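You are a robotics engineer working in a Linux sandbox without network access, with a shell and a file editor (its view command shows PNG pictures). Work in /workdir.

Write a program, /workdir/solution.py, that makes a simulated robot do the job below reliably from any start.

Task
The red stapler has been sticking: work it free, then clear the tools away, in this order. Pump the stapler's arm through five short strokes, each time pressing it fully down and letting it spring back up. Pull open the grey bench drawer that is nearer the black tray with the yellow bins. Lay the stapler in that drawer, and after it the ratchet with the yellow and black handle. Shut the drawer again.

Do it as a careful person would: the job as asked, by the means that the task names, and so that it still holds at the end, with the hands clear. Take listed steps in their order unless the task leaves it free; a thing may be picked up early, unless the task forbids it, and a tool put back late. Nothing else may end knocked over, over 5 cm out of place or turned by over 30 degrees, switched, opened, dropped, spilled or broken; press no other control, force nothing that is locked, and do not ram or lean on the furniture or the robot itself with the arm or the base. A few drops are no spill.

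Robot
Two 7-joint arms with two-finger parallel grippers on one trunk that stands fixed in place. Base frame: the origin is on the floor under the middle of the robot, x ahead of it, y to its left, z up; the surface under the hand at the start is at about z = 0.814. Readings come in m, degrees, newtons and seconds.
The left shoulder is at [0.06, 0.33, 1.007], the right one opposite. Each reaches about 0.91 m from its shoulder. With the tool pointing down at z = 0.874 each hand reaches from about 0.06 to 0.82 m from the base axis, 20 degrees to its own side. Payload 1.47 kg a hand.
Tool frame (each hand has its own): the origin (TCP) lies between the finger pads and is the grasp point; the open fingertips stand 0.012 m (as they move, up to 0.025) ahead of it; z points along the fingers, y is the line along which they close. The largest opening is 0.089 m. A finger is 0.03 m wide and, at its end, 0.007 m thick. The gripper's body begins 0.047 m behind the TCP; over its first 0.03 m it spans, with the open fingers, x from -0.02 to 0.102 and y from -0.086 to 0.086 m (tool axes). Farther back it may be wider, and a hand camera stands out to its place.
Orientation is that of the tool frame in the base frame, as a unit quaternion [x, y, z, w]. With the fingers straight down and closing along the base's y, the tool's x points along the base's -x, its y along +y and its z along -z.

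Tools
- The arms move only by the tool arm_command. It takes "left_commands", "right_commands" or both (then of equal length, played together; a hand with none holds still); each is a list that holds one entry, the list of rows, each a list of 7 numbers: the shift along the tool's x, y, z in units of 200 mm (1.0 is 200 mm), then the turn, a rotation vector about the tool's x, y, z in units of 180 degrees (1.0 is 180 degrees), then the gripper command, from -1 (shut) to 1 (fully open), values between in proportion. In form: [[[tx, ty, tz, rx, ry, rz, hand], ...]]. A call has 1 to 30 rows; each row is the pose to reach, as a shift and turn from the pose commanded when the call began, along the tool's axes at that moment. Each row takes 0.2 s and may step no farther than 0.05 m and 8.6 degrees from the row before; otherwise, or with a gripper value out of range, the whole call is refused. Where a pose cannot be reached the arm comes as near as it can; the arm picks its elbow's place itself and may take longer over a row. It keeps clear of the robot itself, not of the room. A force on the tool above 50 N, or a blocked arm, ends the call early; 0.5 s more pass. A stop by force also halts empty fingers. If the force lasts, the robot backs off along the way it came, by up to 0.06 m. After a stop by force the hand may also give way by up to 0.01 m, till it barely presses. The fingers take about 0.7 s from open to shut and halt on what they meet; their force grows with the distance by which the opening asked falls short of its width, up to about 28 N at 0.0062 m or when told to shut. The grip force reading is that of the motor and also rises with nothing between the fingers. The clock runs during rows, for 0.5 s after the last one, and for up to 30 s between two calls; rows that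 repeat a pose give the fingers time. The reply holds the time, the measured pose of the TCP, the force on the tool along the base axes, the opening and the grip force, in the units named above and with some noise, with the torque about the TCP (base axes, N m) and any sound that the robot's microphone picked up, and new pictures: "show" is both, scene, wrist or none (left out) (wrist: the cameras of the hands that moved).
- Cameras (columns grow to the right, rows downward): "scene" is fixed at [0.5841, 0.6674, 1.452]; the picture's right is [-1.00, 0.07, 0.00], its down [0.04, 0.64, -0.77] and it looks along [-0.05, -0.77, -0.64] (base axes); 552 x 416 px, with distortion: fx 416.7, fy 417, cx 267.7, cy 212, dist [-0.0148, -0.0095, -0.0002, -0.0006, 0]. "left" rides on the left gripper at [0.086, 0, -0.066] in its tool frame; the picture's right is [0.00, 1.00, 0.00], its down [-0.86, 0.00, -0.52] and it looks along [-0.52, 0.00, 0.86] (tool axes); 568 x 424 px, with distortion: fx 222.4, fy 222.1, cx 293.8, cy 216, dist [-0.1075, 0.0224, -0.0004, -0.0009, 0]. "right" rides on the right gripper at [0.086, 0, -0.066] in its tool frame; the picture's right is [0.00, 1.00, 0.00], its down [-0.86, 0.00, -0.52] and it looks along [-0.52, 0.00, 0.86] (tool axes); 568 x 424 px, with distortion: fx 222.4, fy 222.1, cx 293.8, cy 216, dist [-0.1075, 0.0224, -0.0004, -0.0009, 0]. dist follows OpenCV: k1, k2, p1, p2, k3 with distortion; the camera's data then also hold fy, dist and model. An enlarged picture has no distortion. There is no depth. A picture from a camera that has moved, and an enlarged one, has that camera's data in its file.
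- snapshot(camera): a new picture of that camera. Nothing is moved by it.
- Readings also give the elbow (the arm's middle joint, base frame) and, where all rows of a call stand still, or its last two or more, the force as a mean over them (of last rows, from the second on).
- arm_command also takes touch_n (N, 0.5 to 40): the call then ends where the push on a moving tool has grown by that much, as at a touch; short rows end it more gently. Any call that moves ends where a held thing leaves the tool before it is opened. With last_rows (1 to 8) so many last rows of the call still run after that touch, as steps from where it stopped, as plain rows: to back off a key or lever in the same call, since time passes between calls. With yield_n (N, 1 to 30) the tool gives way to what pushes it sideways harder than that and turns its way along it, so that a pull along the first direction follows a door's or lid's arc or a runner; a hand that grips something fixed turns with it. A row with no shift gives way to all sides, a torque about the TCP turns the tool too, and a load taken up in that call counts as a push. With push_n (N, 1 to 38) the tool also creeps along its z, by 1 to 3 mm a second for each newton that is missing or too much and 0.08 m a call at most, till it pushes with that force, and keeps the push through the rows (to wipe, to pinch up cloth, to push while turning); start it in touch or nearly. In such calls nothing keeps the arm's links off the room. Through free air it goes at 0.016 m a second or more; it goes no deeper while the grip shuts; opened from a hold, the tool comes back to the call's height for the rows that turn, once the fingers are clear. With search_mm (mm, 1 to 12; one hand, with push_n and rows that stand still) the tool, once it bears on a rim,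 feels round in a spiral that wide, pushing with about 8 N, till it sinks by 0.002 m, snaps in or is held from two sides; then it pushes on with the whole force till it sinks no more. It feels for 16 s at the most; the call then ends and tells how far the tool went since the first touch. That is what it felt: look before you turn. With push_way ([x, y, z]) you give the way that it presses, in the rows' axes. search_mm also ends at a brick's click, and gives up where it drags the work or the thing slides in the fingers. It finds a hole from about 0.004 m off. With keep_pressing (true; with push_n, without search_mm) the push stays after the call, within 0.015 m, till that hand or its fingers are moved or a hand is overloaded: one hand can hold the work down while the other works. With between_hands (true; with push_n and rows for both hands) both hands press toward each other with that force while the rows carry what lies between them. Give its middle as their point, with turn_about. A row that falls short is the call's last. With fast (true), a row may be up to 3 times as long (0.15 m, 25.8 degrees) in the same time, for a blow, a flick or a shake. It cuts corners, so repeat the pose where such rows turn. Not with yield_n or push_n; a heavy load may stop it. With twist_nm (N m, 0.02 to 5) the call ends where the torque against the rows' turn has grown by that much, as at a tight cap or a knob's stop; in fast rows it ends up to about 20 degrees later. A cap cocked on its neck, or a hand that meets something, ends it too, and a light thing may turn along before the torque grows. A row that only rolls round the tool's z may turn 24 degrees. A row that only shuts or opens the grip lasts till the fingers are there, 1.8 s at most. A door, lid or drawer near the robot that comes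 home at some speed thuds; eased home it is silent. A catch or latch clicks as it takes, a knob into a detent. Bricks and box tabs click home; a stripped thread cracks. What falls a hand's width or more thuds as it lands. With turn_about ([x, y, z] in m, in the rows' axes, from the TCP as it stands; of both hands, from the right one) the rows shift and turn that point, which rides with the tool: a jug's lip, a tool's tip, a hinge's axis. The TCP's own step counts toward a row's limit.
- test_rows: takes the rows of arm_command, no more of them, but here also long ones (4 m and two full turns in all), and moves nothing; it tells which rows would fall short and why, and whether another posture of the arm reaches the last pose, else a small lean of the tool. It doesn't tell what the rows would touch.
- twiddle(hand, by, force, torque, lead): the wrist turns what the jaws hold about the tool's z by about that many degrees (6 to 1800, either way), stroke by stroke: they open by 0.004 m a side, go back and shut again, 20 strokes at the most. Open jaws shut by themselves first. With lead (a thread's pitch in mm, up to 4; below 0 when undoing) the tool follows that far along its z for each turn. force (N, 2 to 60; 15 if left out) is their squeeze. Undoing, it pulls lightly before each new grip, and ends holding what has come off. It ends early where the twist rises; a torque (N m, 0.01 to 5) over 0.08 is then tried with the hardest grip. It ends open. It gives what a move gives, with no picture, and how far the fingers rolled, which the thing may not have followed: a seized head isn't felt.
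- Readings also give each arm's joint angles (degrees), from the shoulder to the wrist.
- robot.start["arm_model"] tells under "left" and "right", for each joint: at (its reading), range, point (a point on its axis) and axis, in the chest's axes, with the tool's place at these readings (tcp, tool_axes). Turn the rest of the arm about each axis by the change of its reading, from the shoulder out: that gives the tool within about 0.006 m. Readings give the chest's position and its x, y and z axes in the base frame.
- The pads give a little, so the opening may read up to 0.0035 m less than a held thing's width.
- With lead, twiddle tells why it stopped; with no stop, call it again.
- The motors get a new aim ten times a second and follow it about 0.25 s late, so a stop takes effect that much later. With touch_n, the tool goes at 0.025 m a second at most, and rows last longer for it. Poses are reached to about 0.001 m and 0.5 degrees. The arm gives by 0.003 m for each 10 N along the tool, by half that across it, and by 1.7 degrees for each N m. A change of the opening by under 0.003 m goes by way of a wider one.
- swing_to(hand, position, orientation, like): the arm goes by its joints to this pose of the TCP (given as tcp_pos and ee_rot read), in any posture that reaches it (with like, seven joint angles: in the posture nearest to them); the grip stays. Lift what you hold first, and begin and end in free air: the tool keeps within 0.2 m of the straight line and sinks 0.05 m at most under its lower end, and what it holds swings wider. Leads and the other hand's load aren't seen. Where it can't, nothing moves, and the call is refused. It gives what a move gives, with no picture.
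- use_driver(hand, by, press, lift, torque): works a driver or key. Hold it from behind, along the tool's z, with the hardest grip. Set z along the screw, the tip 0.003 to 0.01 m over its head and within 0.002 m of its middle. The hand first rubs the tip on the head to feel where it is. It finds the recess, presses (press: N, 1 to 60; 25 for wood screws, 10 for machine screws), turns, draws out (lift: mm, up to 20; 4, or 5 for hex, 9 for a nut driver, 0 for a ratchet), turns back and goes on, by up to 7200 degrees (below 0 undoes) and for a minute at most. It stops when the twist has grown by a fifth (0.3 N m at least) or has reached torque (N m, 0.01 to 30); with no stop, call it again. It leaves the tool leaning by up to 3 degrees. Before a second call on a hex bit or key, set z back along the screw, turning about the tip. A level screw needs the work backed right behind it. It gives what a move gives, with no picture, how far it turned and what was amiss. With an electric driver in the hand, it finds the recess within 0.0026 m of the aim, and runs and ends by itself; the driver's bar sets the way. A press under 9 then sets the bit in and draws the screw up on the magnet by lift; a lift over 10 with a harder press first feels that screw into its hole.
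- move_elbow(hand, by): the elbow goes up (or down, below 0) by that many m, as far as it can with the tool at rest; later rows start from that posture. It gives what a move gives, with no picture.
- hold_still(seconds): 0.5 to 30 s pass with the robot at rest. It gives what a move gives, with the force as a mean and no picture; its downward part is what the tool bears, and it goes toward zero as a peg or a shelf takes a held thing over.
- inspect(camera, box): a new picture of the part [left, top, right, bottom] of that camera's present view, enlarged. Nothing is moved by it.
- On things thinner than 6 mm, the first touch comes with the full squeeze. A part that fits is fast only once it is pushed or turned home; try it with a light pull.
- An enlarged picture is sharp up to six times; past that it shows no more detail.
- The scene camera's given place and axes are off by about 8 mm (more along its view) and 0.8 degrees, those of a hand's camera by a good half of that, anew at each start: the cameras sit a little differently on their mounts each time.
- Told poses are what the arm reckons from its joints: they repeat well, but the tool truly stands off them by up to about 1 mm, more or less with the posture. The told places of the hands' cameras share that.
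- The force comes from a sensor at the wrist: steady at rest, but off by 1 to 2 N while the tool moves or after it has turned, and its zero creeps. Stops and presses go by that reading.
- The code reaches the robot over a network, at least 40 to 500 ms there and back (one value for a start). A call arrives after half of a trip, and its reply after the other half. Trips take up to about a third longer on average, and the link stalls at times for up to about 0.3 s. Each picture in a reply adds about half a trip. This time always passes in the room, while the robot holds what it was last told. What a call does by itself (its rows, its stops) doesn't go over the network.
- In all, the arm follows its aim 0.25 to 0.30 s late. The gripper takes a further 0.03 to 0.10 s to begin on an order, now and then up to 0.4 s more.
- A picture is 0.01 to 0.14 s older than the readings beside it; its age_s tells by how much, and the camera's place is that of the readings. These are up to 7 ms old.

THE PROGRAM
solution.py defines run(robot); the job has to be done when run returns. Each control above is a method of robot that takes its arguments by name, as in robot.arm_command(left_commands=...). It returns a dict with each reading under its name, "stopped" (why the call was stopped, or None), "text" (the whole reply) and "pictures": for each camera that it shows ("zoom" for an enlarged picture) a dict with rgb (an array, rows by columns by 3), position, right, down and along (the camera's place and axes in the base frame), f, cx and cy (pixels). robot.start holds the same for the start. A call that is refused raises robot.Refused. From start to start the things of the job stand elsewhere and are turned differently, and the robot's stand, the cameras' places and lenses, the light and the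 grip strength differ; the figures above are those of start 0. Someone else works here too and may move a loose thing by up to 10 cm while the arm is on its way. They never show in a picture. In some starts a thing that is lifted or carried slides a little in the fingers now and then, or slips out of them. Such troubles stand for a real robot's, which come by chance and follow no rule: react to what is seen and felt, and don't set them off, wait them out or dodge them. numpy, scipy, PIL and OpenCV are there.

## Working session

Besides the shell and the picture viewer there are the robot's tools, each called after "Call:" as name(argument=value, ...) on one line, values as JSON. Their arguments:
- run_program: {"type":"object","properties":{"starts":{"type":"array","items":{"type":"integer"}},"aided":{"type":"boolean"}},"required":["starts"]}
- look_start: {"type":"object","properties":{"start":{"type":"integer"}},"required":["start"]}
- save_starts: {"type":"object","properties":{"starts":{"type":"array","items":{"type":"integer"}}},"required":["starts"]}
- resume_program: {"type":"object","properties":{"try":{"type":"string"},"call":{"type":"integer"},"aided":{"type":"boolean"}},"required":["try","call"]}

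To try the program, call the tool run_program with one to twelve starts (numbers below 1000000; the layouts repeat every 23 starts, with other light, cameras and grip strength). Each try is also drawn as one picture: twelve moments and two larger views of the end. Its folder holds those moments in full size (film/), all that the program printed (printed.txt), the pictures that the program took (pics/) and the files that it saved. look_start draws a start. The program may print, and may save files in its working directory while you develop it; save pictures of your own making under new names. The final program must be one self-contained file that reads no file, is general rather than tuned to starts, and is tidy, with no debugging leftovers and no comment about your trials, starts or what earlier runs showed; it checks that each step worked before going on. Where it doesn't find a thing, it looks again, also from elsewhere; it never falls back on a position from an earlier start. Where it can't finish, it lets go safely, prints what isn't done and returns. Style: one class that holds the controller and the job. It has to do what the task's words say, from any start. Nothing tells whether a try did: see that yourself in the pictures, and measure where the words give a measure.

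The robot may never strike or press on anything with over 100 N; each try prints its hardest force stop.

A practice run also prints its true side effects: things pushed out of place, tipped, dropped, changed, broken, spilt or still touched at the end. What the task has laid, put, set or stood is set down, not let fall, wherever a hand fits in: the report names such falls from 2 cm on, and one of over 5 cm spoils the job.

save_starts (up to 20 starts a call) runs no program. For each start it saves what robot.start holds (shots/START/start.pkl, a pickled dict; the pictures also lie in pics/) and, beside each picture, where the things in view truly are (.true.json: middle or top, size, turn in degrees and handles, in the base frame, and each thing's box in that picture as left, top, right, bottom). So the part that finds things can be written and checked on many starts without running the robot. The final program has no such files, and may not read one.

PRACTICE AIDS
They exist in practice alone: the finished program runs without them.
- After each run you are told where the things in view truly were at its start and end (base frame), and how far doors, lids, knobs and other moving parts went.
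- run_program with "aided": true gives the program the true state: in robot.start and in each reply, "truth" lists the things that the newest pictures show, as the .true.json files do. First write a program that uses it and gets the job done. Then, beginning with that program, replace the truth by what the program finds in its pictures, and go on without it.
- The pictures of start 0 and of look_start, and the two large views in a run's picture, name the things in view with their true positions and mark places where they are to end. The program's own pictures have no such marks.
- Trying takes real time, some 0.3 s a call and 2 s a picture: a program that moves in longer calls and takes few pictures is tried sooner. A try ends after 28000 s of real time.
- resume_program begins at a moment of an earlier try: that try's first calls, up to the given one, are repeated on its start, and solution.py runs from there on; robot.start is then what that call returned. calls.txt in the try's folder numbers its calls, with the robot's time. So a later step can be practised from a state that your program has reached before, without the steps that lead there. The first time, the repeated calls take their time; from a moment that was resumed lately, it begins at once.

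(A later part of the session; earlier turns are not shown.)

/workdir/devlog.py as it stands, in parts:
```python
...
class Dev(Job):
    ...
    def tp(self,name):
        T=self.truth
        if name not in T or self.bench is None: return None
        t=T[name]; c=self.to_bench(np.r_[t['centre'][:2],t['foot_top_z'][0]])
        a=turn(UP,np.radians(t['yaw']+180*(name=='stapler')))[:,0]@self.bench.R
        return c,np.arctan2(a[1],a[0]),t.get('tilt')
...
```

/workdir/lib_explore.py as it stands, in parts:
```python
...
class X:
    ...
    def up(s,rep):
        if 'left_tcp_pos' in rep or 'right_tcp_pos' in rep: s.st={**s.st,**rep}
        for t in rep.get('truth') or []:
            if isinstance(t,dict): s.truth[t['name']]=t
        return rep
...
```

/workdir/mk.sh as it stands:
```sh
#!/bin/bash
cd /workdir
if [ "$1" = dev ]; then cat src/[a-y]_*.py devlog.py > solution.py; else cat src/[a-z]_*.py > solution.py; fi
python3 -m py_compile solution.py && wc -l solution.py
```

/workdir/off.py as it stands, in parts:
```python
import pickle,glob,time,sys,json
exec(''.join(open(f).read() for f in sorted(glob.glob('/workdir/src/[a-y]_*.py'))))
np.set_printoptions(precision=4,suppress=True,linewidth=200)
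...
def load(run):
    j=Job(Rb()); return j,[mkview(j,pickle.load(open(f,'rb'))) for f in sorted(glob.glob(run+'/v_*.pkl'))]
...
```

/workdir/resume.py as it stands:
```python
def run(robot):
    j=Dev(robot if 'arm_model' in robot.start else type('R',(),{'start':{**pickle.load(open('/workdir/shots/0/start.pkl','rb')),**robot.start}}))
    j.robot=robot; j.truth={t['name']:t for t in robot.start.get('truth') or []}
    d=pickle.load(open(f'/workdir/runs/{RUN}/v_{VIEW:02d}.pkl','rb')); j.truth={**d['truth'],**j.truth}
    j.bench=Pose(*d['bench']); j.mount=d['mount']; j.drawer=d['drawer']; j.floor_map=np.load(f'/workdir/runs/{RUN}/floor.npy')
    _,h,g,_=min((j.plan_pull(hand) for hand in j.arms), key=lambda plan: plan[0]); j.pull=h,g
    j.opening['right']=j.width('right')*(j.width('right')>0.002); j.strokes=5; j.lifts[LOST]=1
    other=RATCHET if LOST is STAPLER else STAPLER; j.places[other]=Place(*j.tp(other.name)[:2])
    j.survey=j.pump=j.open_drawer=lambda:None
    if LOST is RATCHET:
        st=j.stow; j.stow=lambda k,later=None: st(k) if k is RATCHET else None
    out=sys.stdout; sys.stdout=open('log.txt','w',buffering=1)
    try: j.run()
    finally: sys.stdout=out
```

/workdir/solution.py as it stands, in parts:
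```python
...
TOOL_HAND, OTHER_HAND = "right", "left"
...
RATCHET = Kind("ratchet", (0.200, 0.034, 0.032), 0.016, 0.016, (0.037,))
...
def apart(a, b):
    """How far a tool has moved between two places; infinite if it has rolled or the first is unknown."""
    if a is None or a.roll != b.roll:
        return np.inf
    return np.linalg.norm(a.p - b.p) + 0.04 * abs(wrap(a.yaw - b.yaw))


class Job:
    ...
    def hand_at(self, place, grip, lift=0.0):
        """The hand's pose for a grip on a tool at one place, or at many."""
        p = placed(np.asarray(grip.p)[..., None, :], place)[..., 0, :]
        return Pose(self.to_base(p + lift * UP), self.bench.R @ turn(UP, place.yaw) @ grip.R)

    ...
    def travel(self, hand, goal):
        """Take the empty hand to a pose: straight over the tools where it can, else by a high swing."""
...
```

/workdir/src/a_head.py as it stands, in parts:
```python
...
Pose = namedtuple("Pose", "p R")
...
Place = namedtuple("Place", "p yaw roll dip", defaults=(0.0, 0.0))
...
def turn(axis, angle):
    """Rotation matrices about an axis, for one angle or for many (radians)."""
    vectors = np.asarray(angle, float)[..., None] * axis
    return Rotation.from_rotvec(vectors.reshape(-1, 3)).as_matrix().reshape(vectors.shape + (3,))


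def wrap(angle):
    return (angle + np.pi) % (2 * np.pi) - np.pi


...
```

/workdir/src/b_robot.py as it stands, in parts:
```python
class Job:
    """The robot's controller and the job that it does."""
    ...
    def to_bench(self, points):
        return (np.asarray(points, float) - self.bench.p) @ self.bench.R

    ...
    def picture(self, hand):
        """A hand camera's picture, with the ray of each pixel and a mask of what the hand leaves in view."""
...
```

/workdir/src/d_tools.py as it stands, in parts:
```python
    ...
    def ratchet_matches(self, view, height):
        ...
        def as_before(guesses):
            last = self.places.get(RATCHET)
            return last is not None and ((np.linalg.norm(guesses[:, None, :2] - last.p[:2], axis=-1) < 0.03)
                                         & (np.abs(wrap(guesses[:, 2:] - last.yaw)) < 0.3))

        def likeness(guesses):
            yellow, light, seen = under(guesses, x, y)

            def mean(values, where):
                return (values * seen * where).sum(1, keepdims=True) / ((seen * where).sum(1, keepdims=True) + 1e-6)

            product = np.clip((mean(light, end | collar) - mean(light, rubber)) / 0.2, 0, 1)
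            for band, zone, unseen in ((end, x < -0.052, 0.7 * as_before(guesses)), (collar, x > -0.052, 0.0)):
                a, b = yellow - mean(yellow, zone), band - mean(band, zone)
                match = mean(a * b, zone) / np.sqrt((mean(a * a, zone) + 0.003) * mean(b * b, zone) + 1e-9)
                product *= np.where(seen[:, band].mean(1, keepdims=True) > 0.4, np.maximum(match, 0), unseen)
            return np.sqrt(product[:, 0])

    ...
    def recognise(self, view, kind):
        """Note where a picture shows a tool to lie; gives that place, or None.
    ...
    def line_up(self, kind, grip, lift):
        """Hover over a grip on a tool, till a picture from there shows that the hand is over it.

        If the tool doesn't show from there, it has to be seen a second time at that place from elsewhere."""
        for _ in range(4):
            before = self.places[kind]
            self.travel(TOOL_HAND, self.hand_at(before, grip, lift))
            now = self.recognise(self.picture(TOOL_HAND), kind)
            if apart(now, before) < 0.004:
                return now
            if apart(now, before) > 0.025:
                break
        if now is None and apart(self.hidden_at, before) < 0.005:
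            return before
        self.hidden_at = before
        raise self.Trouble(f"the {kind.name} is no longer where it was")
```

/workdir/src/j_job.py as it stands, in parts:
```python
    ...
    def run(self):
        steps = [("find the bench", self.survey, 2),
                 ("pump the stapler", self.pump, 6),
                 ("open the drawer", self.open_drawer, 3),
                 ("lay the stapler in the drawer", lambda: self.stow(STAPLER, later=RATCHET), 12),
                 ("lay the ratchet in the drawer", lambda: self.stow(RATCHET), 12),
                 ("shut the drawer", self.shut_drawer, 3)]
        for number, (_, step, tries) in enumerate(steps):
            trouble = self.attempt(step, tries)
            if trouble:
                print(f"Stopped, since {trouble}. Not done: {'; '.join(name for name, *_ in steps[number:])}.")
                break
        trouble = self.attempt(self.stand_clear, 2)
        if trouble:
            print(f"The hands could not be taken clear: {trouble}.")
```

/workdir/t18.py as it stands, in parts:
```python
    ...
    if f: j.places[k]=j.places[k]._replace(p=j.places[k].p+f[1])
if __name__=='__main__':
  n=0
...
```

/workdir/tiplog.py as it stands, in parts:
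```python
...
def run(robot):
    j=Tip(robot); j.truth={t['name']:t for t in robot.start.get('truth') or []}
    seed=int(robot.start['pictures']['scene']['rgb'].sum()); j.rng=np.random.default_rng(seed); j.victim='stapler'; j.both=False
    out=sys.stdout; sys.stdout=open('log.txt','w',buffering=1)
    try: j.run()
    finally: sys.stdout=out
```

View /workdir/pics/a.png

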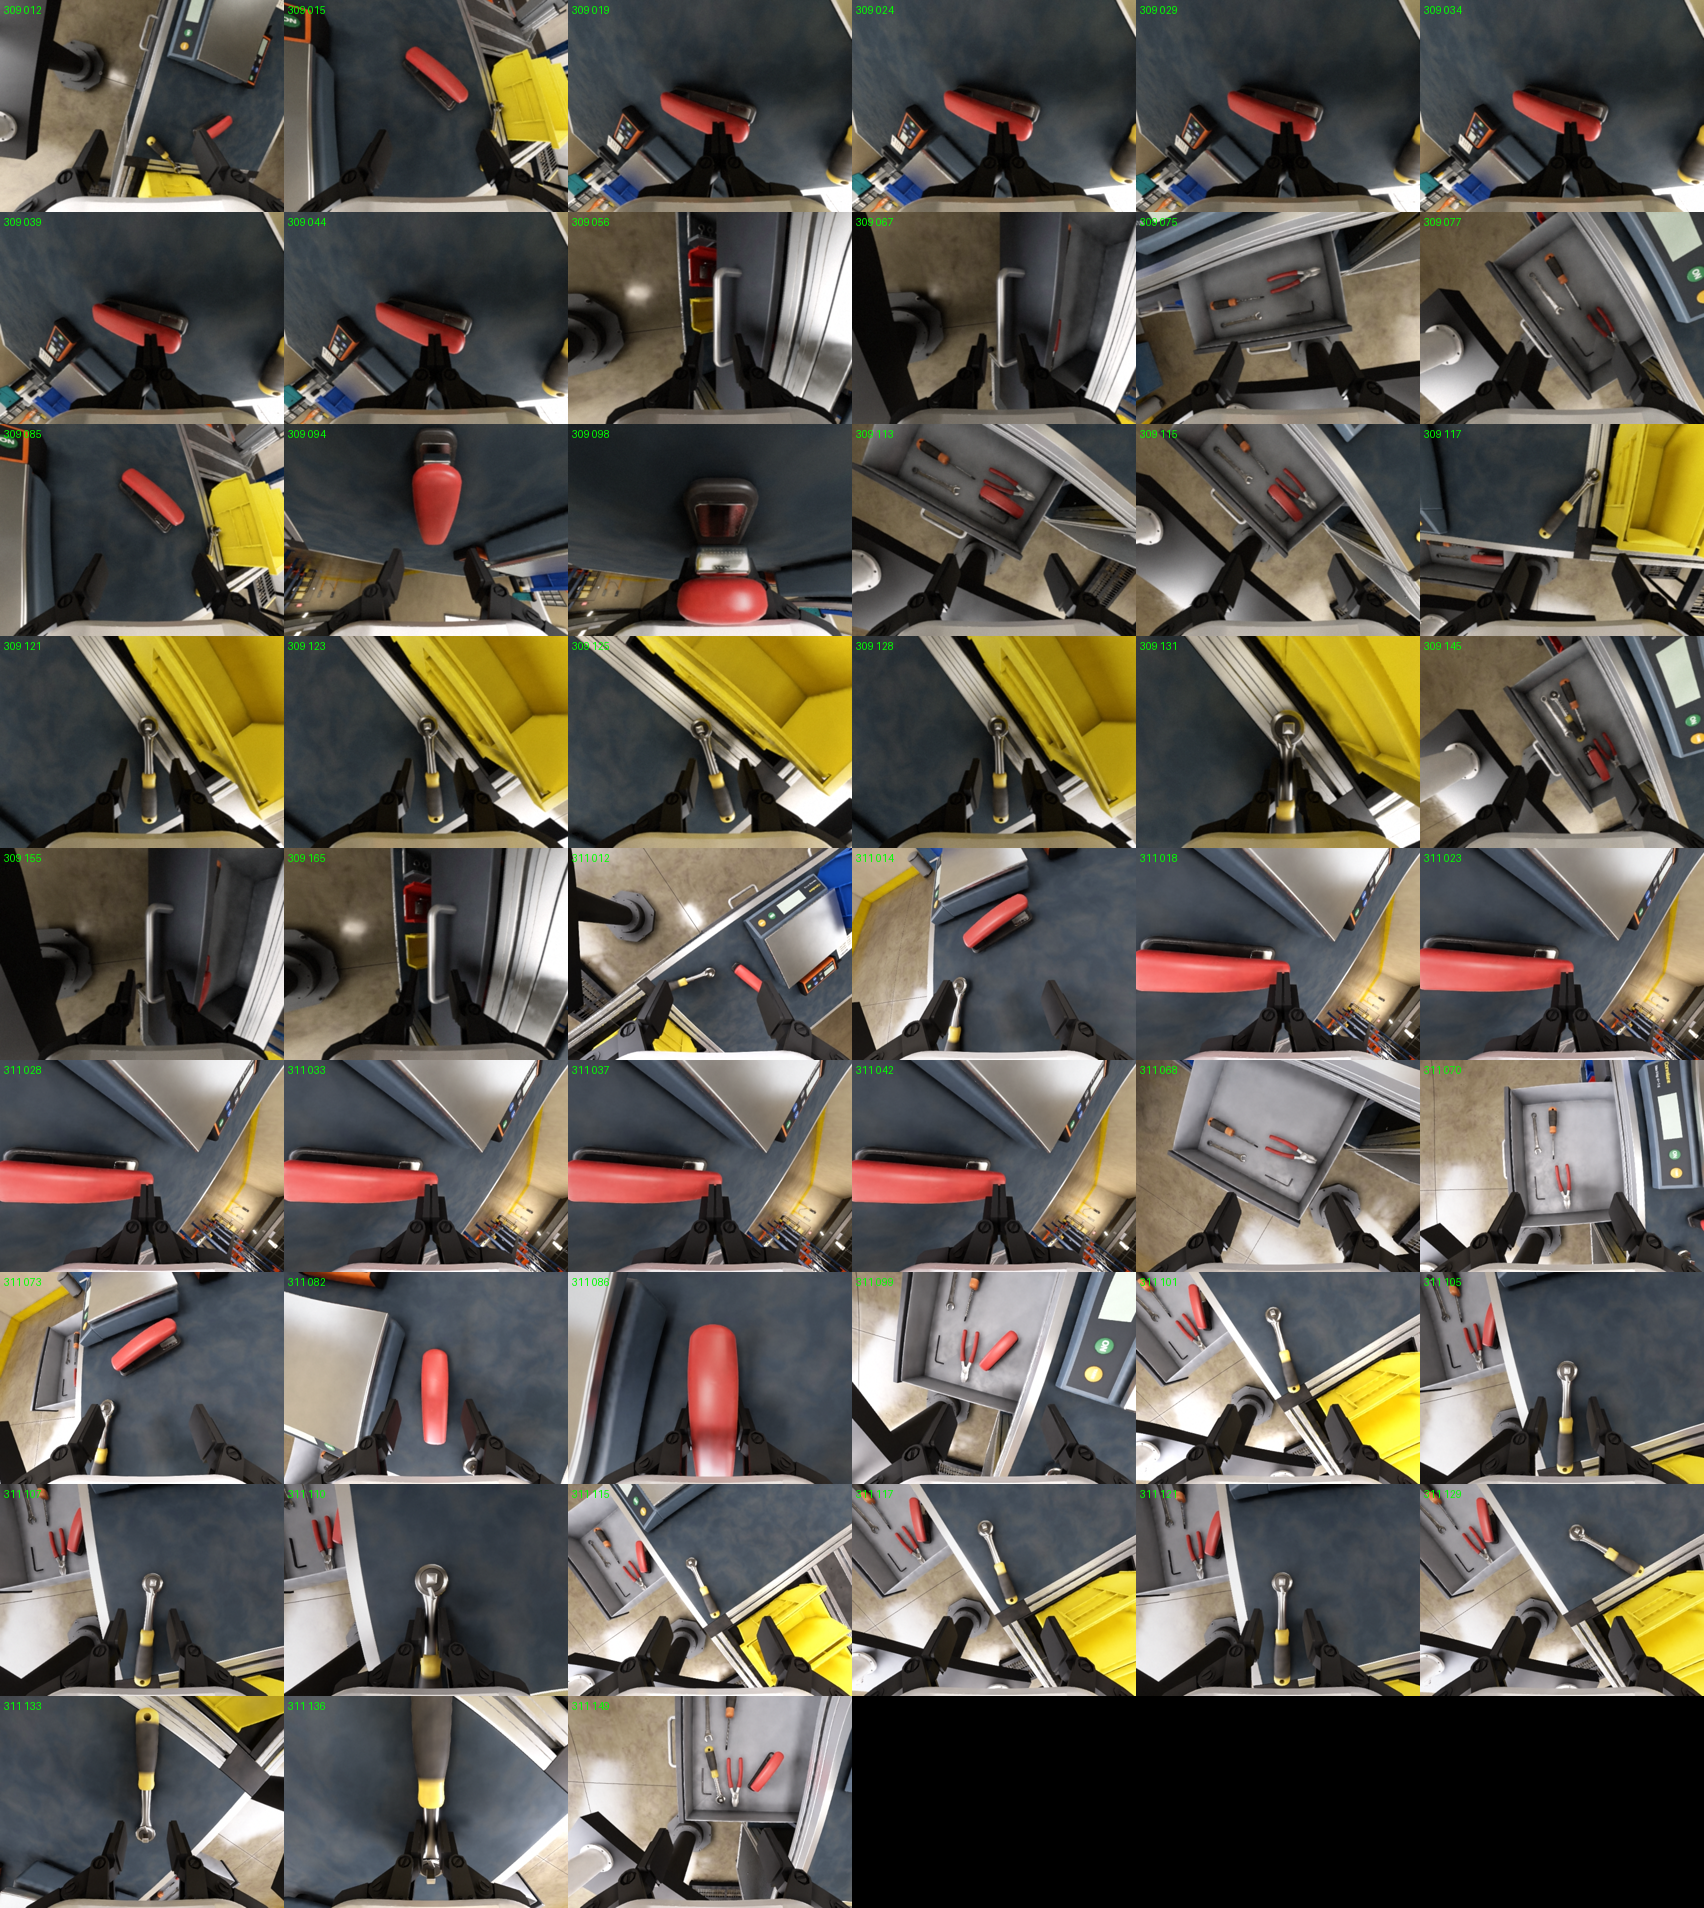

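Call:
run_program(starts=[300,304,305,309], aided=true)

```text
start 300: the program ran to its end; ended at 276 s after 128 calls; force stops 0; side effects: none; picture: runs/032_start300/film.png
truly, at the start (base frame, m): stapler arm middle [0.722, -0.348, 0.867], turned to -0.0 degrees (shut 0.0, open 9.0); right bench drawer middle [0.945, -0.053, 0.679], slid to 0.0 (shut 0.0, open 0.36); stapler middle [0.723, -0.348, 0.842], turned 172.0 degrees; ratchet middle [0.627, -0.21, 0.842], turned 38.0 degrees; parts bin middle [0.449, -0.638, 0.877], turned -134.0 degrees; parts bin middle [0.568, -0.521, 0.877], turned -135.0 degrees
truly, at the end (base frame, m): right bench drawer middle [0.945, -0.053, 0.679], slid to 0.0 (shut 0.0, open 0.36); parts bin middle [0.449, -0.638, 0.877], turned -134.0 degrees; parts bin middle [0.568, -0.521, 0.877], turned -135.0 degrees
truly, parts that move: stapler arm turns from 0 (shut) to 9 (open) degrees: -0 at the start, -0 to 9 on the way, -0 at the end; right bench drawer slides from 0 (shut) to 360 (open) mm: 0 at the start, 0 to 346.2 on the way, 0 at the end; tare key slides from 0 (shut) to 2 (open) mm: -0 at the start, -0 to -0 on the way, -0 at the end; scale power key slides from 0 (shut) to 2 (open) mm: -0 at the start, -0 to -0 on the way, -0 at the end; remote power key slides from 0 (shut) to 2 (open) mm: -0 at the start, -0 to -0 on the way, -0 at the end; down key slides from 0 (shut) to 2 (open) mm: -0 at the start, -0 to -0 on the way, -0 at the end; lift key slides from 0 (shut) to 2 (open) mm: -0 at the start, -0 to -0 on the way, -0 at the end; come key slides from 0 (shut) to 2 (open) mm: -0 at the start, -0 to -0 on the way, -0 at the end

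start 304: the program ran to its end; ended at 243 s after 129 calls; force stops 0; side effects: none; picture: runs/032_start304/film.png
truly, at the start (base frame, m): stapler arm middle [0.631, -0.367, 0.867], turned to -0.0 degrees (shut 0.0, open 9.0); right bench drawer middle [0.91, -0.088, 0.679], slid to 0.0 (shut 0.0, open 0.36); stapler middle [0.632, -0.366, 0.842], turned -122.0 degrees; ratchet middle [0.757, -0.467, 0.842], turned 146.0 degrees; parts bin middle [0.414, -0.674, 0.877], turned -134.0 degrees; parts bin middle [0.533, -0.556, 0.877], turned -135.0 degrees
truly, at the end (base frame, m): right bench drawer middle [0.91, -0.088, 0.679], slid to 0.0 (shut 0.0, open 0.36); parts bin middle [0.414, -0.674, 0.877], turned -134.0 degrees; parts bin middle [0.533, -0.556, 0.877], turned -135.0 degrees
truly, parts that move: stapler arm turns from 0 (shut) to 9 (open) degrees: -0 at the start, -0 to 9 on the way, -0 at the end; right bench drawer slides from 0 (shut) to 360 (open) mm: 0 at the start, 0 to 346 on the way, 0 at the end; tare key slides from 0 (shut) to 2 (open) mm: -0 at the start, -0 to -0 on the way, -0 at the end; scale power key slides from 0 (shut) to 2 (open) mm: -0 at the start, -0 to -0 on the way, -0 at the end; remote power key slides from 0 (shut) to 2 (open) mm: -0 at the start, -0 to -0 on the way, -0 at the end; down key slides from 0 (shut) to 2 (open) mm: -0 at the start, -0 to -0 on the way, -0 at the end; lift key slides from 0 (shut) to 2 (open) mm: -0 at the start, -0 to -0 on the way, -0 at the end

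start 305: the program ran to its end; ended at 232 s after 117 calls; force stops 0; side effects: none; picture: runs/032_start305/film.png
truly, at the start (base frame, m): stapler arm middle [0.655, -0.266, 0.867], turned to -0.0 degrees (shut 0.0, open 9.0); right bench drawer middle [0.839, -0.018, 0.679], slid to 0.0 (shut 0.0, open 0.36); stapler middle [0.656, -0.266, 0.842], turned -174.0 degrees; ratchet middle [0.554, -0.21, 0.842], turned 50.0 degrees; parts bin middle [0.343, -0.603, 0.877], turned -134.0 degrees; parts bin middle [0.462, -0.486, 0.877], turned -135.0 degrees; tare key middle [0.723, -0.016, 0.869], slid to -0.0 (shut 0.0, open 0.002)
truly, at the end (base frame, m): stapler arm middle [0.841, -0.162, 0.69], turned to -0.0 degrees (shut 0.0, open 9.0); right bench drawer middle [0.839, -0.018, 0.679], slid to -0.0 (shut 0.0, open 0.36); parts bin middle [0.343, -0.603, 0.877], turned -134.0 degrees; parts bin middle [0.462, -0.486, 0.877], turned -135.0 degrees
truly, parts that move: stapler arm turns from 0 (shut) to 9 (open) degrees: -0 at the start, -0 to 9 on the way, -0 at the end; right bench drawer slides from 0 (shut) to 360 (open) mm: 0 at the start, 0 to 346.1 on the way, -0 at the end; tare key slides from 0 (shut) to 2 (open) mm: -0 at the start, -0 to -0 on the way, -0 at the end; remote power key slides from 0 (shut) to 2 (open) mm: -0 at the start, -0 to -0 on the way, -0 at the end; down key slides from 0 (shut) to 2 (open) mm: -0 at the start, -0 to -0 on the way, -0 at the end; scale power key slides from 0 (shut) to 2 (open) mm: -0 at the start, -0 to -0 on the way, -0 at the end; lift key slides from 0 (shut) to 2 (open) mm: -0 at the start, -0 to -0 on the way, -0 at the end; come key slides from 0 (shut) to 2 (open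) mm: -0 at the start, -0 to -0 on the way, -0 at the end

start 309: the program ran to its end; ended at 302 s after 129 calls; force stops 0; side effects: none; picture: runs/032_start309/film.png
truly, at the start (base frame, m): stapler arm middle [0.836, -0.107, 0.867], turned to -0.0 degrees (shut 0.0, open 9.0); right bench drawer middle [0.706, 0.181, 0.679], slid to 0.0 (shut 0.0, open 0.36); stapler middle [0.835, -0.108, 0.842], turned 40.0 degrees; ratchet middle [0.695, -0.261, 0.842], turned -34.0 degrees; scale power key middle [0.622, 0.14, 0.869], slid to -0.0 (shut 0.0, open 0.002); tare key middle [0.622, 0.1, 0.869], slid to -0.0 (shut 0.0, open 0.002); parts scale middle [0.725, 0.215, 0.863], turned -90.0 degrees; bolt middle [0.658, 0.457, 0.839], turned 66.0 degrees
truly, at the end (base frame, m): stapler arm middle [0.655, 0.06, 0.692], turned to -0.0 degrees (shut 0.0, open 9.0); right bench drawer middle [0.706, 0.181, 0.679], slid to -0.0 (shut 0.0, open 0.36); stapler middle [0.651, 0.061, 0.667], turned -90.0 degrees; ratchet middle [0.649, 0.263, 0.665], turned 90.0 degrees; nut middle [0.63, 0.623, 0.844], turned 25.0 degrees; bolt middle [0.658, 0.457, 0.839], turned 66.0 degrees; nut middle [0.658, 0.632, 0.844], turned 2.0 degrees; nut middle [0.652, 0.665, 0.844], turned -21.0 degrees; steel parts dish middle [0.66, 0.635, 0.847], turned -90.0 degrees; bolt middle [0.684, 0.507, 0.839], turned -176.0 degrees
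truly, parts that move: stapler arm turns from 0 (shut) to 9 (open) degrees: -0 at the start, -0 to 9 on the way, -0 at the end; right bench drawer slides from 0 (shut) to 360 (open) mm: 0 at the start, 0 to 221.1 on the way, -0 at the end; scale power key slides from 0 (shut) to 2 (open) mm: -0 at the start, -0 to -0 on the way, -0 at the end; tare key slides from 0 (shut) to 2 (open) mm: -0 at the start, -0 to -0 on the way, -0 at the end; remote power key slides from 0 (shut) to 2 (open) mm: -0 at the start, -0 to -0 on the way, -0 at the end; down key slides from 0 (shut) to 2 (open) mm: -0 at the start, -0 to -0 on the way, -0 at the end; lift key slides from 0 (shut) to 2 (open) mm: -0 at the start, -0 to -0 on the way, -0 at the end; come key slides from 0 (shut) to 2 (open) mm: -0 at the start, -0 to -0 on the way, -0 at the end
```

```bash
cd /workdir && ./rep.sh 032; for s in 300 304 305 309; do echo == $s; grep "see.*line_up\|TROUBLE" runs/032_start$s/log.txt | sed 's/  */ /g' | cut -c1-150; grep "push_home\|^   handle" runs/032_start$s/log.txt | sed 's/ M\[[^]]*\]//; s/ q\[[^]]*\]//; s/  */ /g' | tail -3 | cut -c1-150; done
```

```text
032_start300 16/16N/9.0 17/16N/9.0 17/14N/9.0 17/12N/9.0 16/15N/9.0 h 0.896; h 0.871; ERR v23 line_up ra  [0.4 3.4 0. ] 6.1; !! ratchet is no longer where it was; h 0.871; END 5 stapler [-0.1 0.048 0.649] tilt 0 ratchet [-0.099 0.203 0.649] tilt 0
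032_start304 14/22N/9.0 15/21N/9.0 14/22N/9.0 14/20N/9.0 14/22N/9.0 ERR v8 line_up st  [2.5 4.2 0. ] -165.9; !! stapler is no longer where it was; ERR v12 line_up st  [2.8 3.8 0. ] -165.9; !! stapler is no longer where it was; h 0.871; h 0.871; ERR v25 holds_well ra  [1.3 3.3 0. ] -7.8; END 5 stapler [-0.099 0.043 0.649] tilt 0 ratchet [-0.099 0.205 0.649] tilt 0
032_start305 15/18N/9.0 14/20N/9.0 15/18N/9.0 16/17N/9.0 14/18N/9.0 ERR v2 look_at st  [-1.5 -2.4 0. ] -1.4 lie; h 0.896; miss v17 holds_well st; h 0.871; END 5 stapler [-0.1 0.044 0.649] tilt 0 ratchet [-0.098 0.203 0.649] tilt 0
032_start309 15/15N/9.0 17/14N/9.0 16/14N/9.0 17/14N/9.0 16/14N/9.0 h 0.871; miss v17 holds_well st; miss v18 look_at st; h 0.976; ERR v22 holds_well ra  [ 2.5 -3.6 0. ] -11.5; END 5 stapler [-0.121 0.077 0.649] tilt 8 ratchet [0.081 0.078 0.649] tilt 0
== 300
 see 5 line_up stapler [-0.366 -0.253 0.826] -53 roll 0.0 dip 0.00 trust 0.60 err [ 0.1 -0.3 0. ] -0.4
 see 6 line_up stapler [-0.3658 -0.253 0.826 ] -53 roll 0.0 dip 0.00 trust 0.60 err [ 0.3 -0.3 0. ] -0.4
 see 7 line_up stapler [-0.3658 -0.2529 0.826 ] -54 roll 0.0 dip 0.00 trust 0.60 err [ 0.3 -0.2 0. ] -0.4
 see 8 line_up stapler [-0.366 -0.2527 0.826 ] -53 roll 0.0 dip 0.00 trust 0.60 err [ 0.1 -0. 0. ] -0.2
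 see 9 line_up stapler [-0.3658 -0.2529 0.826 ] -53 roll 0.0 dip 0.00 trust 0.60 err [ 0.3 -0.2 0. ] -0.3
 see 10 line_up stapler [-0.3656 -0.2529 0.826 ] -54 roll 0.0 dip 0.00 trust 0.60 err [ 0.5 -0.2 0. ] -0.4
 see 16 line_up stapler [-0.3658 -0.2525 0.826 ] -53 roll 0.0 dip 0.00 trust 0.60 err [0.3 0.2 0. ] 0.3
 see 20 line_up ratchet [-0.3361 -0.0868 0.826 ] -12 roll 0.0 dip 0.00 trust 0.60 err [0.1 0.4 0. ] -4.9
 see 21 line_up ratchet [-0.3358 -0.0845 0.826 ] -3 roll 0.0 dip 0.00 trust 0.60 err [0.4 2.7 0. ] 4.1
 see 22 line_up ratchet [-0.3366 -0.0869 0.826 ] -11 roll 0.0 dip 0.00 trust 0.60 err [-0.5 0.4 0. ] -4.0
 see 23 line_up ratchet [-0.3358 -0.0838 0.826 ] -1 roll 0.0 dip 0.00 trust 0.60 err [0.4 3.4 0. ] 6.1
!! TROUBLE the ratchet is no longer where it was
 see 25 line_up ratchet [-0.3366 -0.0861 0.826 ] -9 roll 0.0 dip 0.00 trust 0.60 err [-0.5 1.2 0. ] -2.0
121 t261.6 l slide_drawer/push_home n30 [-0.0003 0.0026 0.7037] F[-0.3, -0.7, 2.2] w0.0115 STOP stopped in row 21 (left hand): touch
122 t263.6 l slide_drawer/push_home n18 [-0.0003 0.0026 0.7037] F[-1.7, -0.5, 3.2] w0.0115 STOP stopped in row 6 (left hand): touch
 handle 29 0.003000000000000058 {'left': np.float64(0.0025000000000000577)} was 0.0 true 0.0
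== 304
 see 5 line_up stapler [-0.3931 -0.1986 0.826 ] 14 roll 0.0 dip 0.00 trust 0.34 err [-0.2 1.8 0. ] 0.7
 see 6 line_up stapler [-0.3932 -0.1988 0.826 ] 14 roll 0.0 dip 0.00 trust 0.12 err [-0.4 1.6 0. ] 0.7
 see 7 line_up stapler [-0.393 -0.1991 0.826 ] 14 roll 0.0 dip 0.00 trust 0.03 err [-0.9 1.9 0. ] 0.5
 see 8 line_up stapler [-0.3896 -0.1969 0.826 ] -153 roll 0.0 dip 0.00 trust 0.12 err [2.5 4.2 0. ] -165.9
!! TROUBLE the stapler is no longer where it was
 see 10 line_up stapler [-0.3928 -0.1993 0.826 ] 14 roll 0.0 dip 0.00 trust 0.32 err [-0.6 1.7 0. ] 0.5
 see 11 line_up stapler [-0.3928 -0.1993 0.826 ] 14 roll 0.0 dip 0.00 trust 0.04 err [-0.6 1.7 0. ] 0.5
 see 12 line_up stapler [-0.3893 -0.1972 0.826 ] -153 roll 0.0 dip 0.00 trust 0.17 err [2.8 3.8 0. ] -165.9
!! TROUBLE the stapler is no longer where it was
 see 14 line_up stapler [-0.3932 -0.1999 0.826 ] 13 roll 0.0 dip 0.00 trust 0.42 err [-1.1 1.2 0. ] 0.2
 see 20 line_up stapler [-0.3941 -0.2005 0.826 ] 12 roll 0.0 dip 0.00 trust 0.60 err [-2. 0.5 0. ] -0.8
 see 24 line_up ratchet [-0.3748 -0.3591 0.826 ] 100 roll 0.0 dip 0.00 trust 0.60 err [0.4 1. 0. ] -1.2
122 t229.1 l slide_drawer/push_home n30 [0.0009 0.0051 0.7039] F[-0.7, 2.3, 0.2] w0.0115 STOP stopped in row 17 (left hand): touch
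123 t231.5 l slide_drawer/push_home n21 [0.0009 0.005 0.7039] F[-0.2, 2.8, 0.3] w0.0115 STOP stopped in row 9 (left hand): touch
 handle 28 -0.0019999999999999463 {'left': np.float64(-0.0019999999999999463)} was 0.0 true 0.0
== 305
 see 5 line_up stapler [-0.3057 -0.2437 0.826 ] -38 roll 0.0 dip 0.00 trust 0.60 err [-0.5 0.9 0. ] 1.0
 see 6 line_up stapler [-0.306 -0.244 0.826] -38 roll 0.0 dip 0.00 trust 0.60 err [-0.7 0.6 0. ] 0.8
 see 7 line_up stapler [-0.3058 -0.2439 0.826 ] -38 roll 0.0 dip 0.00 trust 0.60 err [-0.6 0.7 0. ] 1.0
 see 8 line_up stapler [-0.306 -0.2437 0.826 ] -38 roll 0.0 dip 0.00 trust 0.60 err [-0.7 0.9 0. ] 0.9
 see 9 line_up stapler [-0.3062 -0.2438 0.826 ] -38 roll 0.0 dip 0.00 trust 0.60 err [-0.9 0.8 0. ] 0.8
 see 10 line_up stapler [-0.3056 -0.2438 0.826 ] -38 roll 0.0 dip 0.00 trust 0.60 err [-0.4 0.8 0. ] 0.9
 see 16 line_up stapler [-0.3055 -0.246 0.826 ] -39 roll 0.0 dip 0.00 trust 0.60 err [-0.3 -1.3 0. ] 0.4
 see 20 line_up ratchet [-0.3387 -0.131 0.826 ] 7 roll 0.0 dip 0.00 trust 0.60 err [-1. 1.9 0. ] 2.3
 see 21 line_up ratchet [-0.3387 -0.131 0.826 ] 6 roll 0.0 dip 0.00 trust 0.60 err [-1. 1.9 0. ] 0.8
110 t219.0 l slide_drawer/push_home n30 [-0.0002 0.0048 0.704 ] F[-0.3, 1.3, -0.1] w0.0116 STOP stopped in row 18 (left hand): touch
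111 t221.7 l slide_drawer/push_home n21 [-0.0002 0.0048 0.704 ] F[-0.8, 0.9, 0.1] w0.0116 STOP stopped in row 10 (left hand): touch
 handle 25 0.0015000000000000568 {'left': np.float64(0.0020000000000000573)} was 0.0 true -0.0
== 309
 see 5 line_up stapler [-0.2898 -0.3273 0.826 ] 131 roll 0.0 dip 0.00 trust 0.60 err [0.8 1. 0. ] 0.8
 see 6 line_up stapler [-0.2895 -0.3283 0.826 ] 131 roll 0.0 dip 0.00 trust 0.60 err [1.1 0. 0. ] 0.9
 see 7 line_up stapler [-0.2896 -0.3287 0.826 ] 131 roll 0.0 dip 0.00 trust 0.60 err [1. 0.6 0. ] 0.9
 see 8 line_up stapler [-0.2895 -0.3286 0.826 ] 131 roll 0.0 dip 0.00 trust 0.60 err [1.1 0.7 0. ] 1.0
 see 9 line_up stapler [-0.2895 -0.3292 0.826 ] 131 roll 0.0 dip 0.00 trust 0.60 err [1.1 1.1 0. ] 0.9
 see 10 line_up stapler [-0.289 -0.3296 0.826 ] 131 roll 0.0 dip 0.00 trust 0.60 err [1.6 0.7 0. ] 1.0
 see 16 line_up stapler [-0.2884 -0.33 0.826 ] 130 roll 0.0 dip 0.00 trust 0.60 err [2.2 0.3 0. ] 0.5
 see 21 line_up ratchet [-0.4437 -0.1864 0.826 ] -128 roll 0.0 dip 0.00 trust 0.60 err [-0.3 1.8 0. ] -4.0
122 t284.4 r slide_drawer/push_home n30 [-0.0021 0.0019 0.7044] F[-1.2, 0.0, 0.1] w0.0116 STOP stopped in row 23 (right hand): touch
123 t287.6 r slide_drawer/push_home n19 [-0.0021 0.0019 0.7044] F[0.8, 3.2, 0.0] w0.0116 STOP stopped in row 12 (right hand): touch
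 handle 25 -0.0009999999999999454 {'right': np.float64(-0.0009999999999999454)} was 0.0 true -0.0
```

```bash
cd /workdir && cat > rtest.py <<'E'
import sys,glob,pickle,re,numpy as np,cv2,types
from multiprocessing import Pool
src=''.join(open(f).read() for f in sorted(glob.glob('src/[a-y]_*.py')))
OLD='''            return last is not None and ((np.linalg.norm(guesses[:, None, :2] - last.p[:2], axis=-1) < 0.03)
                                         & (np.abs(wrap(guesses[:, 2:] - last.yaw)) < 0.3))
'''
def variant(k):
    return src.replace(OLD,f'''            if last is None:
                return 0.0
            turned = np.abs(wrap(guesses[:, 2:] - last.yaw))
            return (np.linalg.norm(guesses[:, None, :2] - last.p[:2], axis=-1) < 0.03) * (turned < 0.3) * (1.1 - {k}*turned)
''') if k else src
M={}
for k in (0,1.0,2.0):
    m=types.ModuleType('m'); exec(variant(k),m.__dict__); M[k]=m
start=pickle.load(open('shots/0/start.pkl','rb'))
def job(a):
    f,no=a
    d=pickle.load(open(f,'rb')); out=[]
    rng=np.random.default_rng(no); noise=rng.normal(size=3)*[0.0015,0.0015,0.02]
    for k,m in M.items():
        class R: pass
        r=R(); r.start=start; r.snapshot=lambda camera:{'pictures':{'right':d['pic']}}
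        j=m.Job(r); j.bench=m.Pose(*d['bench']); j.mount=d['mount']; j.drawer=d['drawer']
        j.state['right_tcp_pos']=d['pose'][0]; j.state['right_ee_rot']=m.Rotation.from_matrix(d['pose'][1]).as_quat(); j.state['right_grip_width']=d['width']
        t=d['truth']['ratchet']; c=j.to_bench(np.r_[t['centre'][:2],m.TOP_Z]); ax=m.turn(m.UP,np.radians(t['yaw']))[:,0]@j.bench.R; yaw=np.arctan2(ax[1],ax[0])
        if t['foot_top_z'][0]<0.8: return None
        j.places[m.RATCHET]=m.Place(c+[*noise[:2],0],yaw+noise[2])
        p=j.recognise(j.picture('right'),m.RATCHET)
        if p is None: out.append((np.nan,np.nan)); continue
        g=p.p+0.037*np.array([np.cos(p.yaw),np.sin(p.yaw),0])-(c+0.037*ax)
        out.append((1000*np.linalg.norm(g[:2]),abs(np.degrees(m.wrap(p.yaw-yaw)))))
    return out
if __name__=='__main__':
    A=[]
    for f in sorted(glob.glob('runs/0[123]*/log.txt')):
        if int(f[5:8])<12: continue
        for l in open(f):
            m=re.match(r'\s+see (\d+) line_up ratchet',l)
            if m: A.append((f[:-7]+f'v_{int(m[1]):02d}.pkl',len(A)))
    import os; A=[a for a in A if os.path.exists(a[0])]
    R=np.array([r for r in Pool(4).map(job,A) if r]); print(R.shape)
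    for i,k in enumerate(M): print(k,'miss',np.isnan(R[:,i,0]).sum(),'grip mm',np.nanpercentile(R[:,i,0],[50,90,100]).round(1),'deg',np.nanpercentile(R[:,i,1],[50,90,100]).round(1))
E
time python3 rtest.py
```

```text
(80, 3, 2)
0 miss 8 grip mm [1.5 4.  7.4] deg [1.1 4.  6.1]
1.0 miss 4 grip mm [1.5 3.4 4.1] deg [0.8 1.4 4. ]
2.0 miss 4 grip mm [1.5 3.4 4.1] deg [0.8 1.4 4. ]
real	0m16.652s
user	0m29.832s
sys	0m1.864s
```

```bash
cd /workdir && python3 - <<'E'
p='src/d_tools.py'; s=open(p).read()
a='''            last = self.places.get(RATCHET)
            return last is not None and ((np.linalg.norm(guesses[:, None, :2] - last.p[:2], axis=-1) < 0.03)
                                         & (np.abs(wrap(guesses[:, 2:] - last.yaw)) < 0.3))
'''
b='''            """What the handle's end counts for when it is out of view: more, the nearer to the last place."""
            if RATCHET not in self.places:
                return 0.0
            moved = np.linalg.norm(guesses[:, None, :2] - self.places[RATCHET].p[:2], axis=-1)
            turned = np.abs(wrap(guesses[:, 2:] - self.places[RATCHET].yaw))
            return (moved < 0.03) * (turned < 0.3) * (0.77 - 0.7 * turned)
'''
assert a in s; s=s.replace(a,b)
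a='(end, x < -0.052, 0.7 * as_before(guesses))'; assert a in s; s=s.replace(a,'(end, x < -0.052, as_before(guesses))')
a='''        for _ in range(4):
            before = self.places[kind]
            self.travel(TOOL_HAND, self.hand_at(before, grip, lift))
            now = self.recognise(self.picture(TOOL_HAND), kind)
            if apart(now, before) < 0.004:
                return now
'''
b='''        for within in (0.004, 0.005, 0.007, 0.010):
            before, trust = self.places[kind], self.trust[kind]
            self.travel(TOOL_HAND, self.hand_at(before, grip, lift))
            now = self.recognise(self.picture(TOOL_HAND), kind)
            if apart(now, before) < within:
                self.trust[kind] = max(self.trust[kind], trust)
                return now
'''
assert a in s; s=s.replace(a,b)
open(p,'w').write(s)
p='src/j_job.py'; s=open(p).read()
s=s.replace('("pump the stapler", self.pump, 6)','("pump the stapler", self.pump, 9)')
open(p,'w').write(s)
E
tail -3 src/h_slip.py; head -2 src/i_stow.py; sed -i '1s/^/\n/' src/i_stow.py; ./mk.sh; awk 'length>120' solution.py; grep -n "truth\|pickle\|open(" solution.py; grep -n -B2 -A1 "# -----" solution.py | head -70; python3 -m pyflakes solution.py; python3 -m pycodestyle --max-line-length=120 solution.py | head
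```

```text
            self.shift(TOOL_HAND, -0.1 * UP, 0.005, touch_n=5)
            self.shift(TOOL_HAND, self.bench.R @ way * 0.15, 0.005, touch_n=8)
            self.shift(TOOL_HAND, 0.1 * UP)
    # ------------------------------------------------------------------ laying the tools in the drawer

1264 solution.py
153-        self.strokes = 0
154-
155:    # ------------------------------------------------------------------ frames and reach
156-
--
252-        return Pose(self.to_base(p + lift * UP), self.bench.R @ turn(UP, place.yaw) @ grip.R)
253-
254:    # ------------------------------------------------------------------ moving
255-
--
355-                               turn(UP, 0.6 * side) @ turn(X, np.pi)))
356-
357:    # ------------------------------------------------------------------ pictures
358-
--
449-        return strength > 0.4 * ndimage.maximum_filter(strength, 15)
450-
451:    # ------------------------------------------------------------------ finding the bench
452-
--
548-        raise self.Trouble("the bench is nowhere to be seen")
549-
550:    # ------------------------------------------------------------------ finding the tools
551-
--
743-        raise self.Trouble(f"the {kind.name} is no longer where it was")
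744-
745:    # ------------------------------------------------------------------ taking hold of a tool
746-
--
846-            self.find(kind)
847-
848:    # ------------------------------------------------------------------ pumping the stapler
849-
--
902-        raise self.Trouble("the stapler's arm stays down")
903-
904:    # ------------------------------------------------------------------ the drawer
905-
--
999-
1000-
1001:    # ------------------------------------------------------------------ a tool that stands on end in the drawer
1002-
--
1034-            self.shift(TOOL_HAND, 0.1 * UP)
1035-
1036:    # ------------------------------------------------------------------ laying the tools in the drawer
1037-
--
1222-            raise self.Trouble(f"the {kind.name} is not in the drawer")
1223-
1224:    # ------------------------------------------------------------------ the job
1225-
python3.13: No module named pyflakes
python3.13: No module named pycodestyle
```

```bash
cd /workdir && sed -i '1d' src/h_slip.py && ./mk.sh && sed -n 996,1003p solution.py && cp solution.py sol_final_v5.py
```

```text
1263 solution.py
        self.slide_drawer(0.0)
        if self.drawer > 0:
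            raise self.Trouble("the drawer did not go home")

    # ------------------------------------------------------------------ a tool that stands on end in the drawer

    def spot_upright(self, kind):
        """The highest point over the drawer at which pictures from all round show a tool's colour, or None."""
```

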